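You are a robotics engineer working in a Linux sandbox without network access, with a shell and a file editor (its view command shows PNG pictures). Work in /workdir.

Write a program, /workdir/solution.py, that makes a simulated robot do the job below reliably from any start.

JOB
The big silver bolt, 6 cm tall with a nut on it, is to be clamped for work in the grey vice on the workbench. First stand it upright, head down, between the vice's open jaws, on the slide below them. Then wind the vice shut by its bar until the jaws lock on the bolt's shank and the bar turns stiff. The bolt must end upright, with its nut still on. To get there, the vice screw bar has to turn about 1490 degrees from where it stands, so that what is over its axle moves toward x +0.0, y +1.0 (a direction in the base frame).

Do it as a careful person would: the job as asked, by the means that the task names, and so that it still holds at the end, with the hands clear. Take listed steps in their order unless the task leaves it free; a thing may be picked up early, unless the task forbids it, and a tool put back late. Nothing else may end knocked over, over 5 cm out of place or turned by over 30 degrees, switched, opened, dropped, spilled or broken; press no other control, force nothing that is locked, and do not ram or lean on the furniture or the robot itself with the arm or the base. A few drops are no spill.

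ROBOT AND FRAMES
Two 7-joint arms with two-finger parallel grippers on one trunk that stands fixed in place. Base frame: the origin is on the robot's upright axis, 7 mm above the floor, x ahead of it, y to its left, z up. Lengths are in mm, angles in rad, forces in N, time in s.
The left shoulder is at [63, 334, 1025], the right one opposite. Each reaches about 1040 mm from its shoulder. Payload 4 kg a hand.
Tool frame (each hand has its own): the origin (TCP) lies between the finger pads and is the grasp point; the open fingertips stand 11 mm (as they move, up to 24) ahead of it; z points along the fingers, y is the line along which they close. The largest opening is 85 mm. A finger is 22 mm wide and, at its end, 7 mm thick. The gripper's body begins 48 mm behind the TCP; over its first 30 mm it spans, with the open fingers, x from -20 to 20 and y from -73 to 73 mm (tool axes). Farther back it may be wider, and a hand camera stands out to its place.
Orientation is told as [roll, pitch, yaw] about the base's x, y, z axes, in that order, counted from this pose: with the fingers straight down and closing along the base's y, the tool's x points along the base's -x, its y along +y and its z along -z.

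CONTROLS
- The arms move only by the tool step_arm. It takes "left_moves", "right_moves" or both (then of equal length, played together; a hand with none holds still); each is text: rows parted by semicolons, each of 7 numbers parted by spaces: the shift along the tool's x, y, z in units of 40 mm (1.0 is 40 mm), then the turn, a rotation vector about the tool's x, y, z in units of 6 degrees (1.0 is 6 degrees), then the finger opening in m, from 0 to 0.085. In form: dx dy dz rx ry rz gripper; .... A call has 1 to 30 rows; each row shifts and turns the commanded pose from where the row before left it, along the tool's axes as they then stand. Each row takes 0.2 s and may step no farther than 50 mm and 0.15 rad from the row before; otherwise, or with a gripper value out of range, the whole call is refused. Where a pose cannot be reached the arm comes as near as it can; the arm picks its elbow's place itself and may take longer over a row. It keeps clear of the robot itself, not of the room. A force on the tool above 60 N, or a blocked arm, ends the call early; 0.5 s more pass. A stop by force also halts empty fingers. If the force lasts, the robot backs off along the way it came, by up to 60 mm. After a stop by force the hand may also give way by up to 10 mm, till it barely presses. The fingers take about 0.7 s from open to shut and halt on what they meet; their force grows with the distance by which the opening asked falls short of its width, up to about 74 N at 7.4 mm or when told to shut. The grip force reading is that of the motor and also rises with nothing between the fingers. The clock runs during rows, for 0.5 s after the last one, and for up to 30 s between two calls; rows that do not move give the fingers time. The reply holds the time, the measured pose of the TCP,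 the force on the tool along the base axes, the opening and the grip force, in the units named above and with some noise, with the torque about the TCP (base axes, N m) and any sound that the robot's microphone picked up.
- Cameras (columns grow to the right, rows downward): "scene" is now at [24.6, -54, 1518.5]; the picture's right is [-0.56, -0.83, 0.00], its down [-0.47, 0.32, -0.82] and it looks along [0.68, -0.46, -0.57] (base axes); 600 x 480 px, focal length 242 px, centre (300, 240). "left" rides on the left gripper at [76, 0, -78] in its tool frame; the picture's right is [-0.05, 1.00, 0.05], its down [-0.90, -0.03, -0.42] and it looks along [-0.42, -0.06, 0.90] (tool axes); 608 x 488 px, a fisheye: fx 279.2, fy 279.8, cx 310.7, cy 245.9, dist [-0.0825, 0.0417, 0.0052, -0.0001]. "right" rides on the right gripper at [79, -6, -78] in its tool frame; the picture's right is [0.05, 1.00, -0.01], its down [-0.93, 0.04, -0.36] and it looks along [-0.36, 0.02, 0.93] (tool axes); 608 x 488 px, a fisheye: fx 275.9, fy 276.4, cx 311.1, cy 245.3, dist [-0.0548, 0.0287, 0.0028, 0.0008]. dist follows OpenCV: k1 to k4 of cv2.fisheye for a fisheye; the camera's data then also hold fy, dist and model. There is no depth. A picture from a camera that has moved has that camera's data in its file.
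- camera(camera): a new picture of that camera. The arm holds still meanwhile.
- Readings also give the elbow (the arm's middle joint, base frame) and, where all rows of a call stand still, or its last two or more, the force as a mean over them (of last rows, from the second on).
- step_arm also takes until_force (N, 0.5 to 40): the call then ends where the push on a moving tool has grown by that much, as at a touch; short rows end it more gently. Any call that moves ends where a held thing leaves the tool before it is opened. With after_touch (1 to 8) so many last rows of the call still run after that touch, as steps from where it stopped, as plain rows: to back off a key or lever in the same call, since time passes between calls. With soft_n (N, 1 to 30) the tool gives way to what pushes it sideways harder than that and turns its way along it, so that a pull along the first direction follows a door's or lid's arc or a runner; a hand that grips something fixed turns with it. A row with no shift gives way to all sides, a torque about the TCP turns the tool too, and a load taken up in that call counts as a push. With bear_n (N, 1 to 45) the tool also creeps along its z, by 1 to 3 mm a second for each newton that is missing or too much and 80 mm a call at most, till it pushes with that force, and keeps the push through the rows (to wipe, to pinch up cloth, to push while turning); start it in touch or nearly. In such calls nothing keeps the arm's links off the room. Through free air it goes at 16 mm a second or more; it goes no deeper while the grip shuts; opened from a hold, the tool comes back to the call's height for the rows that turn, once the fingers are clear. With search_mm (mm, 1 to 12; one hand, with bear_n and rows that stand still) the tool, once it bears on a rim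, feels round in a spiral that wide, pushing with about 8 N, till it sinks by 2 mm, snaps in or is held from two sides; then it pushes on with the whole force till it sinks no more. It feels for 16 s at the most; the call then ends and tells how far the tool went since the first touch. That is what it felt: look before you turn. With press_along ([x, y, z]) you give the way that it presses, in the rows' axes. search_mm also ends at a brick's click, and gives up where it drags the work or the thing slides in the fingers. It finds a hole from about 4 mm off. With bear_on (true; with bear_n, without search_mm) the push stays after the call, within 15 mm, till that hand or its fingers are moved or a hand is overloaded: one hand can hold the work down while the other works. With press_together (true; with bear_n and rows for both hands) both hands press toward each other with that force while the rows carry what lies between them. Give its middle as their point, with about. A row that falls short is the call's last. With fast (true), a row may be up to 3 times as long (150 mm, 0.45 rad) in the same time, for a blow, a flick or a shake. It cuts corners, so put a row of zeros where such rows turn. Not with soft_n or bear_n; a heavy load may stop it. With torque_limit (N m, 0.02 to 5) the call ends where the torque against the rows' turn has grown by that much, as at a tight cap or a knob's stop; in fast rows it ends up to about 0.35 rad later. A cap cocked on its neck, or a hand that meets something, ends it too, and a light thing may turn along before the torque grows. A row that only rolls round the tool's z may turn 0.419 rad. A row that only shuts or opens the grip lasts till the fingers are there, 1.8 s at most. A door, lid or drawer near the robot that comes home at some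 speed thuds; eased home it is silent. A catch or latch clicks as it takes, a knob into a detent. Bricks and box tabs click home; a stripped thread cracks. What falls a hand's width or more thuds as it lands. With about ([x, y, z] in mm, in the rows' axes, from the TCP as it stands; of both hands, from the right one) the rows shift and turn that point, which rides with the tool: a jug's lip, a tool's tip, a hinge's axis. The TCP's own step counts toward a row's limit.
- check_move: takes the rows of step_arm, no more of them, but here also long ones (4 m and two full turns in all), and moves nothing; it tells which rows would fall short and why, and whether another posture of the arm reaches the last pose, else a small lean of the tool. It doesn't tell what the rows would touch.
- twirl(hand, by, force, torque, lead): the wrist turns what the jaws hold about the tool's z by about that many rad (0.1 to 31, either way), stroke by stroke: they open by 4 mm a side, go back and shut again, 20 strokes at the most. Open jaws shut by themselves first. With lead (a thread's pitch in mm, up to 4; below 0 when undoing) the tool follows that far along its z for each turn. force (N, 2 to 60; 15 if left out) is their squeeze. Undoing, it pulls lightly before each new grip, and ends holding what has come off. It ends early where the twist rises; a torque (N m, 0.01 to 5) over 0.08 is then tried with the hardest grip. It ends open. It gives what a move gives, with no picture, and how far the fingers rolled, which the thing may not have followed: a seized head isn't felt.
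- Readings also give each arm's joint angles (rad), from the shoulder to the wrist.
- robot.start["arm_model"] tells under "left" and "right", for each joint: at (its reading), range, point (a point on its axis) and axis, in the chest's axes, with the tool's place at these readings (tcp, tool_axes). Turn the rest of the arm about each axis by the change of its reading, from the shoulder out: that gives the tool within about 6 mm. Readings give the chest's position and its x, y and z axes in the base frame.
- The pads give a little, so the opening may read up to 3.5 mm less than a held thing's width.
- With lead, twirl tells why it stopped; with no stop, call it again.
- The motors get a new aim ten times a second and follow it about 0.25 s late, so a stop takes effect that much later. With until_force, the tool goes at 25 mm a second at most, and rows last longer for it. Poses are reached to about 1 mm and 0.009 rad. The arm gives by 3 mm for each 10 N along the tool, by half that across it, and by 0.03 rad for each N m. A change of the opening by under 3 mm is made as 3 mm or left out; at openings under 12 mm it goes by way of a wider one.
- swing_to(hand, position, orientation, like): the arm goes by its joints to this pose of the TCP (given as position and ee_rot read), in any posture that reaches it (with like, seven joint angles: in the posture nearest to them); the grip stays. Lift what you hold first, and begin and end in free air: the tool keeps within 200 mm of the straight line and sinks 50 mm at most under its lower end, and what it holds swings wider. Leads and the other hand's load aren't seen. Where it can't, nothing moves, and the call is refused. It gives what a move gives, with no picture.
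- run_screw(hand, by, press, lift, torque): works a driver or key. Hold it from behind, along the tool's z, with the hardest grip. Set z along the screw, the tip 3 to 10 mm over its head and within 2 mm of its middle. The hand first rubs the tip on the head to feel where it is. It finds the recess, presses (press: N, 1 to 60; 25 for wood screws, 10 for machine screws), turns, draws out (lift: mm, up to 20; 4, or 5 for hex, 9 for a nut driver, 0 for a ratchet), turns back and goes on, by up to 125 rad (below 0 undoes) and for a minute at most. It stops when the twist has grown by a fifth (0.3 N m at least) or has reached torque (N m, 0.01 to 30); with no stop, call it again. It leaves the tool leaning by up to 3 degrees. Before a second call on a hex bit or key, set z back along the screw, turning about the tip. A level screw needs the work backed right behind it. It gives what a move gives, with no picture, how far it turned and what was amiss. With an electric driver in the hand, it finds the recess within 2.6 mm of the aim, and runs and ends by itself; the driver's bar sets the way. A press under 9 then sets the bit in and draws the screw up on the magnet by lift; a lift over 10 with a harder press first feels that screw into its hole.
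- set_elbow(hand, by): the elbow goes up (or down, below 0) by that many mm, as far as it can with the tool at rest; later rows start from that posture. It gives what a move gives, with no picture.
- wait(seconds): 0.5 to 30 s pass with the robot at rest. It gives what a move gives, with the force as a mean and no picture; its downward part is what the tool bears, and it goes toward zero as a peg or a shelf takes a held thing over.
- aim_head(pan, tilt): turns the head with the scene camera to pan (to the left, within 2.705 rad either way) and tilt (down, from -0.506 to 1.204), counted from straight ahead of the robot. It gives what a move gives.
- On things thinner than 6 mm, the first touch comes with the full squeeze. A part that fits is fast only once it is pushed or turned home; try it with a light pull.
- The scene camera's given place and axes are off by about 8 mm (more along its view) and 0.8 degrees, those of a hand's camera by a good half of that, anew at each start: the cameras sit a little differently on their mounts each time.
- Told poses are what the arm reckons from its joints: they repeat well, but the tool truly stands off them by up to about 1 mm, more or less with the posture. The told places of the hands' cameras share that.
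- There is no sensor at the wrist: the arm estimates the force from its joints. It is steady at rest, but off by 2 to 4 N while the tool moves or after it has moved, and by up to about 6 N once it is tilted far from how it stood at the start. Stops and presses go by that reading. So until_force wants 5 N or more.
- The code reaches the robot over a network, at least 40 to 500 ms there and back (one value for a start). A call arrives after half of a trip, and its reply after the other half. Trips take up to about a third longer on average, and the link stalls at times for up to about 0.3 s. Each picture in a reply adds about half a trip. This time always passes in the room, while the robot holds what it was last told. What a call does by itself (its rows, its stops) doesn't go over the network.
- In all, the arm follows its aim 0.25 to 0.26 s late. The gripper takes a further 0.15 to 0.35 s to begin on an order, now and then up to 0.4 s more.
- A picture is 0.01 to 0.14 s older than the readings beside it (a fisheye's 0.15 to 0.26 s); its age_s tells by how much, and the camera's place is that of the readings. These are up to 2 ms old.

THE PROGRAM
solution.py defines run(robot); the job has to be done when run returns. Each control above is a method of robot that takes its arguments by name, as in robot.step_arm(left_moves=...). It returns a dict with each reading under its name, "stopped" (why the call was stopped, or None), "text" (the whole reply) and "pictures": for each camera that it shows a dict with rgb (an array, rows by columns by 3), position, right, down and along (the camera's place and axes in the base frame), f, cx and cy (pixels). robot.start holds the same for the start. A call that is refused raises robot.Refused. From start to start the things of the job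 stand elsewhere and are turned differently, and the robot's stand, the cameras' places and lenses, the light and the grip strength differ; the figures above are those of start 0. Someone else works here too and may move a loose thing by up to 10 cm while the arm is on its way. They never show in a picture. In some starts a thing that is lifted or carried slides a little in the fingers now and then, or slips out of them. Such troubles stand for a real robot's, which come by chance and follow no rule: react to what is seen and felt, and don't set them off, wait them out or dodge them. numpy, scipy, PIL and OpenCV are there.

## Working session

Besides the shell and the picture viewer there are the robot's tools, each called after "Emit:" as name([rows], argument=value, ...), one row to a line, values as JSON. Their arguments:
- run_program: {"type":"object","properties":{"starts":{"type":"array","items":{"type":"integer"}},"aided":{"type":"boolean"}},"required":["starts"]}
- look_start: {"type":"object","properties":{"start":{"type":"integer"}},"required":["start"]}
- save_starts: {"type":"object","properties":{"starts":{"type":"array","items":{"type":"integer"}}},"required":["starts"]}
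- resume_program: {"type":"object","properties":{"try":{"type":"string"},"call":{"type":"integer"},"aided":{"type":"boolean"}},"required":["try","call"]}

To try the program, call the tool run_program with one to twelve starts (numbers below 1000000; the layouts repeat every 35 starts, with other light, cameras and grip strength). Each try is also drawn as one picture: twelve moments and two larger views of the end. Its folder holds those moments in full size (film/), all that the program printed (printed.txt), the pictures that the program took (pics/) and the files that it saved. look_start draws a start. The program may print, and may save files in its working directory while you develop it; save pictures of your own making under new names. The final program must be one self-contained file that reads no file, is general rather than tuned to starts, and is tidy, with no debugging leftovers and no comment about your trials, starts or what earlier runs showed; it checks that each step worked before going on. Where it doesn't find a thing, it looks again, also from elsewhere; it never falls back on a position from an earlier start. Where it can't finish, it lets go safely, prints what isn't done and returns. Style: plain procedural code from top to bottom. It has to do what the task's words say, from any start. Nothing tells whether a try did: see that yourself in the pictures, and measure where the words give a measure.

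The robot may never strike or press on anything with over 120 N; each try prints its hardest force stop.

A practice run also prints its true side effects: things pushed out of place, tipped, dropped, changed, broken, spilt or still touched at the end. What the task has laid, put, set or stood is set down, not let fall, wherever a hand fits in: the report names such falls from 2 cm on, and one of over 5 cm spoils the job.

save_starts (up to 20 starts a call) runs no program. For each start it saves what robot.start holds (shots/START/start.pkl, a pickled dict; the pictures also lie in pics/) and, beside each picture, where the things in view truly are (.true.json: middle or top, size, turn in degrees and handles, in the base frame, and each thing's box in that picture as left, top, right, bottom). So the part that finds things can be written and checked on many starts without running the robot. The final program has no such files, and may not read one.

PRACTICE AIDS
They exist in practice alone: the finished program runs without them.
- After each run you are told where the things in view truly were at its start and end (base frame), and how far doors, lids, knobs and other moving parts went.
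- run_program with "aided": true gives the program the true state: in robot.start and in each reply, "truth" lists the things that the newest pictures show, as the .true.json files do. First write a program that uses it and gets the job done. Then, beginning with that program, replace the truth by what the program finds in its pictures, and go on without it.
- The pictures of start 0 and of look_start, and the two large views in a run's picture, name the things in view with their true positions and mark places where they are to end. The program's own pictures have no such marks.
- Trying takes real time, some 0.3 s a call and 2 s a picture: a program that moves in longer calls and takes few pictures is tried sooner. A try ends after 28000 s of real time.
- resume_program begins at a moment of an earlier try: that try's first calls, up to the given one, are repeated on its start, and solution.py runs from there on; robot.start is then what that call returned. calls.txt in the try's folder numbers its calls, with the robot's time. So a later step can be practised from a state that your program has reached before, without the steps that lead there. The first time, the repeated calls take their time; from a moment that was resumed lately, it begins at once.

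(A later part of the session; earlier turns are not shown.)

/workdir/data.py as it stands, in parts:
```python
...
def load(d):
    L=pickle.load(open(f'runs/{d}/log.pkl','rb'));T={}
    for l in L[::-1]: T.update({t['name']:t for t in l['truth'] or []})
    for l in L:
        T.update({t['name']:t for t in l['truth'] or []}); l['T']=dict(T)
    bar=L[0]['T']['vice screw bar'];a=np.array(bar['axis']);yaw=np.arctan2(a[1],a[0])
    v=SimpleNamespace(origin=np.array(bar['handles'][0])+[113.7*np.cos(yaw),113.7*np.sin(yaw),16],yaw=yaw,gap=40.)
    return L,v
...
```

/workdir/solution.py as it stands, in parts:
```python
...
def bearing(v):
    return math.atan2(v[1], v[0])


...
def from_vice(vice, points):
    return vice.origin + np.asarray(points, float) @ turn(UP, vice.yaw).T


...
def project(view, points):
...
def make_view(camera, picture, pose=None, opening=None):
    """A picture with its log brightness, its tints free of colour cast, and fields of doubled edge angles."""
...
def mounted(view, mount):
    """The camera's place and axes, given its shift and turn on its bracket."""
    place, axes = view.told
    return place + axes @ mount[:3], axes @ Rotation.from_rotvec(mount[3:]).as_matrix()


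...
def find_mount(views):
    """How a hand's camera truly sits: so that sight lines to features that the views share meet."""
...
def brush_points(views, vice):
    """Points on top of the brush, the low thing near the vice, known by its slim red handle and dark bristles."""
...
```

View /workdir/v/b.png

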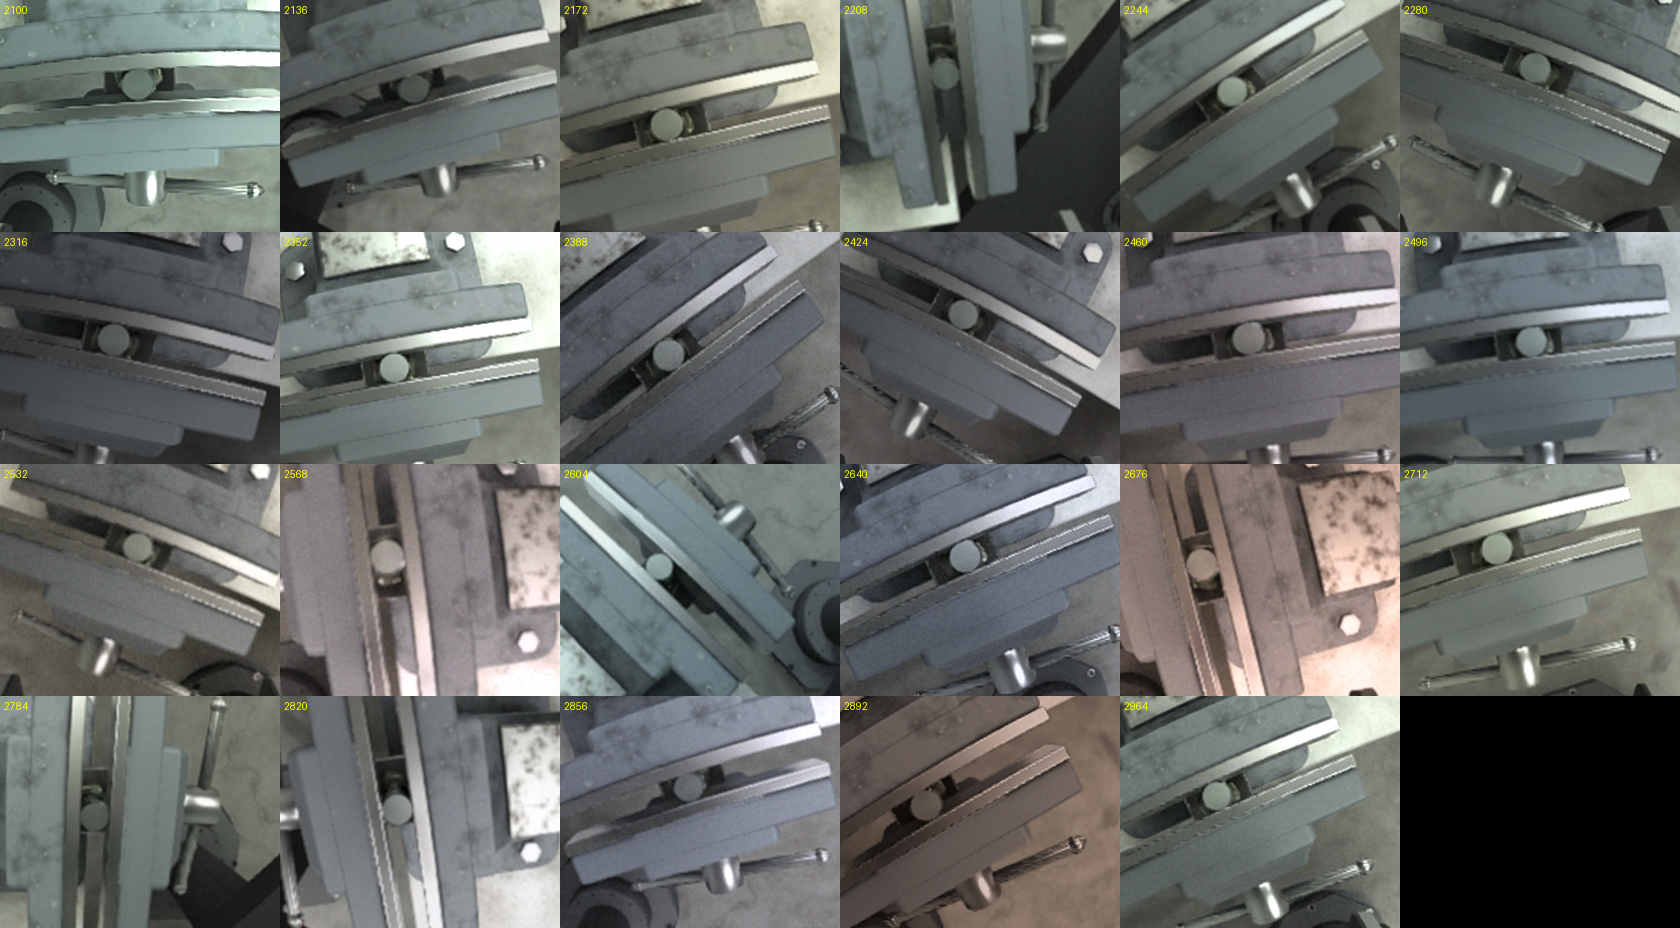

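```bash
cd /workdir && python - <<'E'
import glob,cv2,numpy as np,os
F=sorted(glob.glob('runs/033_start2208/pics/*.png'))
ims=[]
for k in range(10,len(F)-13):
    im=cv2.resize(cv2.imread(F[k])[100:400,155:455],(200,200),interpolation=cv2.INTER_AREA); cv2.putText(im,f'{k} {os.path.basename(F[k])[:5]}',(3,12),0,.45,(0,0,255),1); ims.append(im)
while len(ims)%9: ims.append(ims[0]*0)
cv2.imwrite('v/a.png',np.vstack([np.hstack(ims[i:i+9]) for i in range(0,len(ims),9)]))
E
```

```text
(no output)
```

View /workdir/v/a.png

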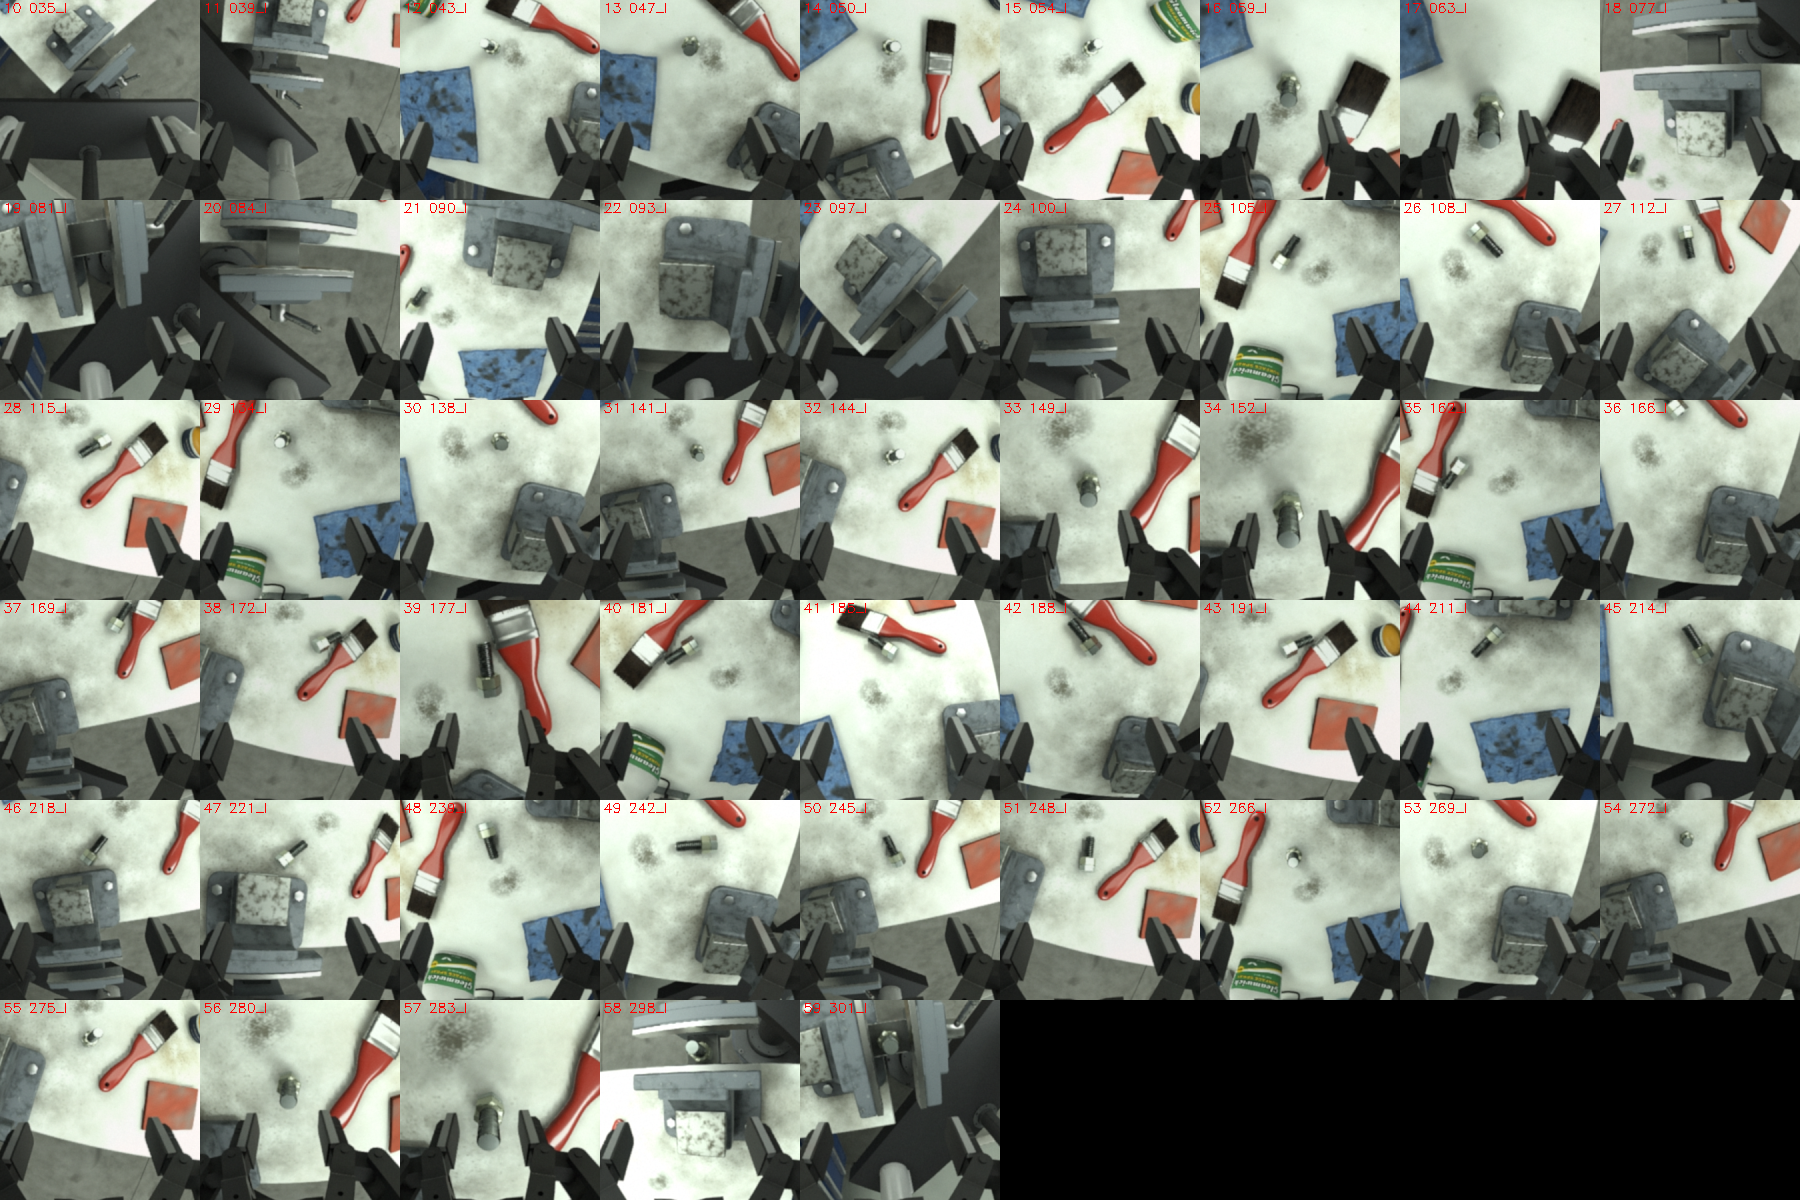

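```bash
cd /workdir && python - <<'E'
import glob,cv2,json,numpy as np,math
import solution as S
from types import SimpleNamespace as N
F=sorted(glob.glob('runs/033_start2208/pics/*.png'))
def V(k):
    p=json.load(open(F[k][:-4]+'.json')); p['rgb']=cv2.imread(F[k])[...,::-1]
    return S.make_view('left',p)
print(json.load(open(F[12][:-4]+'.json')).keys())
m=S.find_mount([V(k) for k in range(6,16)])
print(m)
vice=N(origin=np.array([347,-7,920.]),yaw=math.radians(44),gap=42)
tiles=[]
for ks in ([12,13,14,15],[25,26,27,28],[29,30,31,32],[35,36,37,38],[40,41,42,43],[44,45,46,47],[48,49,50,51],[52,53,54,55]):
    vs=[V(k) for k in ks]
    for v in vs: v.place,v.axes=S.mounted(v,m)
    b=S.from_vice(vice,S.brush_points(vs,vice)).reshape(3,-1,3)[1]
    print(ks, b.mean(0).round(), round(math.degrees(S.bearing(b[-1]-b[0])),1))
    g=np.stack(np.meshgrid(np.arange(420,780),np.arange(150,-150,-1),[868.]),-1)[:,:,0]
    px=S.project(vs[-1],g).astype(np.float32)
    t=cv2.remap(np.ascontiguousarray(vs[-1].picture['rgb'][...,::-1]),px[...,0],px[...,1],cv2.INTER_LINEAR)
    t[::50]=0; t[:,::50]=0; tiles.append(t)
cv2.imwrite('v/a.png',np.vstack([np.hstack(tiles[:4]),np.hstack(tiles[4:])]))
E
sed -n 150,185p runs/033_start2208/calls.txt | cut -c1-170
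```

```text
dict_keys(['position', 'right', 'down', 'along', 'f', 'cx', 'cy', 'fy', 'dist', 'model', 'age_s'])
[-5.06944405e-01  3.65376596e+00 -3.10722408e+00 -4.44442816e-03
 -2.31662058e-03 -1.83620484e-03]
[12, 13, 14, 15] [608. -12. 875.] 22.9
[25, 26, 27, 28] [653. -45. 875.] 17.7
[29, 30, 31, 32] [652. -44. 875.] 18.3
[35, 36, 37, 38] [652. -46. 875.] 17.1
[40, 41, 42, 43] [654. -46. 875.] 16.9
150 392.6 s wait
151 392.7 s camera
152 397.4 s step_arm
153 398.6 s wait
154 398.7 s camera
155 402.2 s step_arm
156 403.3 s wait
157 403.5 s camera
158 409.2 s step_arm
159 410.3 s wait
160 410.5 s camera
161 447.9 s step_arm
162 449.5 s step_arm
163 455.5 s step_arm
164 458.2 s step_arm
165 460.5 s step_arm
166 462.9 s step_arm
167 466.4 s step_arm
168 468.6 s step_arm
169 471.2 s step_arm
170 472.8 s step_arm
171 474.7 s step_arm
172 476.1 s step_arm
173 477.8 s step_arm
174 479.7 s step_arm
175 483.8 s swing_to
176 485.0 s step_arm
177 486.2 s wait
178 486.3 s camera
179 492.0 s step_arm
180 493.2 s wait
181 493.3 s camera
182 496.8 s step_arm
183 498.0 s wait
184 498.1 s camera
185 501.6 s step_arm<stdin>:17: RuntimeWarning: Mean of empty slice.
numpy/_core/_methods.py:136: RuntimeWarning: invalid value encountered in divide
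  ret = um.true_divide(
Traceback (most recent call last):
  File "<stdin>", line 17, in <module>
IndexError: index -1 is out of bounds for axis 0 with size 0
```

View /workdir/v/a.png

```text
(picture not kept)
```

```bash
cd /workdir && python - <<'E'
import glob,cv2,json,numpy as np,math
import solution as S
F=sorted(glob.glob('runs/033_start2208/pics/*.png'))
def V(k):
    p=json.load(open(F[k][:-4]+'.json')); p['rgb']=cv2.imread(F[k])[...,::-1]
    return S.make_view('left',p)
m=np.array([-.5,3.65,-3.1,-.0044,-.0023,-.0018])
tiles=[]
for k in [15,16,17,18,19,28,43,55]:
    v=V(k); v.place,v.axes=S.mounted(v,m)
    g=np.stack(np.meshgrid(np.arange(420,800),np.arange(150,-150,-1),[868.]),-1)[:,:,0]
    px=S.project(v,g).astype(np.float32)
    t=cv2.remap(np.ascontiguousarray(v.picture['rgb'][...,::-1]),px[...,0],px[...,1],cv2.INTER_LINEAR)
    t[::50]=0; t[:,::50]=0; cv2.putText(t,str(k),(5,20),0,.7,(255,0,0),2); tiles.append(t)
cv2.imwrite('v/c.png',np.vstack([np.hstack(tiles[:4]),np.hstack(tiles[4:])]))
E
sed -n 52,72p runs/033_start2208/calls.txt | tr '\n' ';'; cmp solution.py final_032.py && cmp solution.py runs/034_start2964/solution.py && echo same; grep -c "slipped" runs/03[234]_start*/printed.txt | grep -v ':0'
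```

```text
52 133.5 s step_arm;53 134.4 s step_arm;54 137.6 s step_arm;55 139.6 s step_arm;56 140.5 s step_arm;57 141.4 s step_arm;58 148.9 s step_arm;59 150.5 s step_arm;60 151.7 s wait;61 151.9 s camera;62 157.6 s step_arm;63 158.7 s wait;64 158.9 s camera;65 164.6 s step_arm;66 165.7 s wait;67 165.9 s camera;68 173.1 s step_arm;69 174.8 s step_arm;70 176.0 s wait;71 176.1 s camera;72 181.8 s step_arm;same
runs/032_start1461/printed.txt:2
runs/032_start1605/printed.txt:1
runs/032_start1749/printed.txt:2
runs/033_start2208/printed.txt:2
runs/033_start2460/printed.txt:1
runs/034_start2604/printed.txt:1
```

View /workdir/v/c.png

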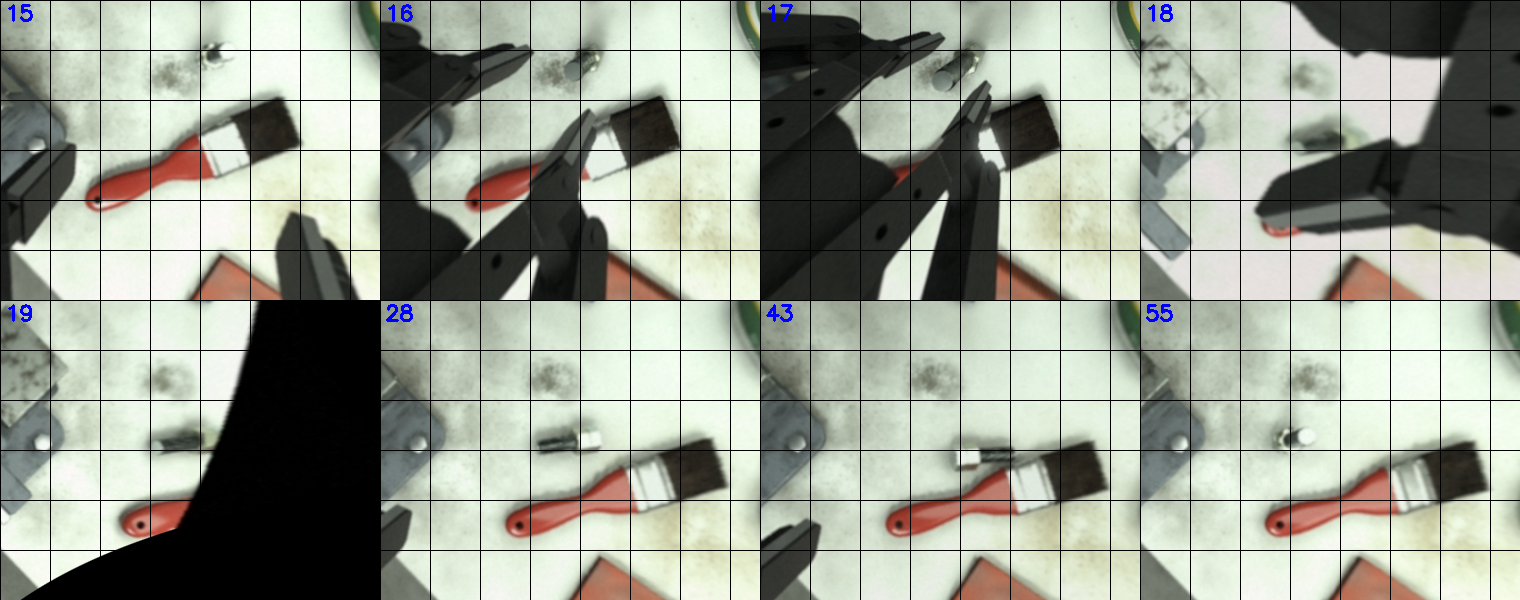

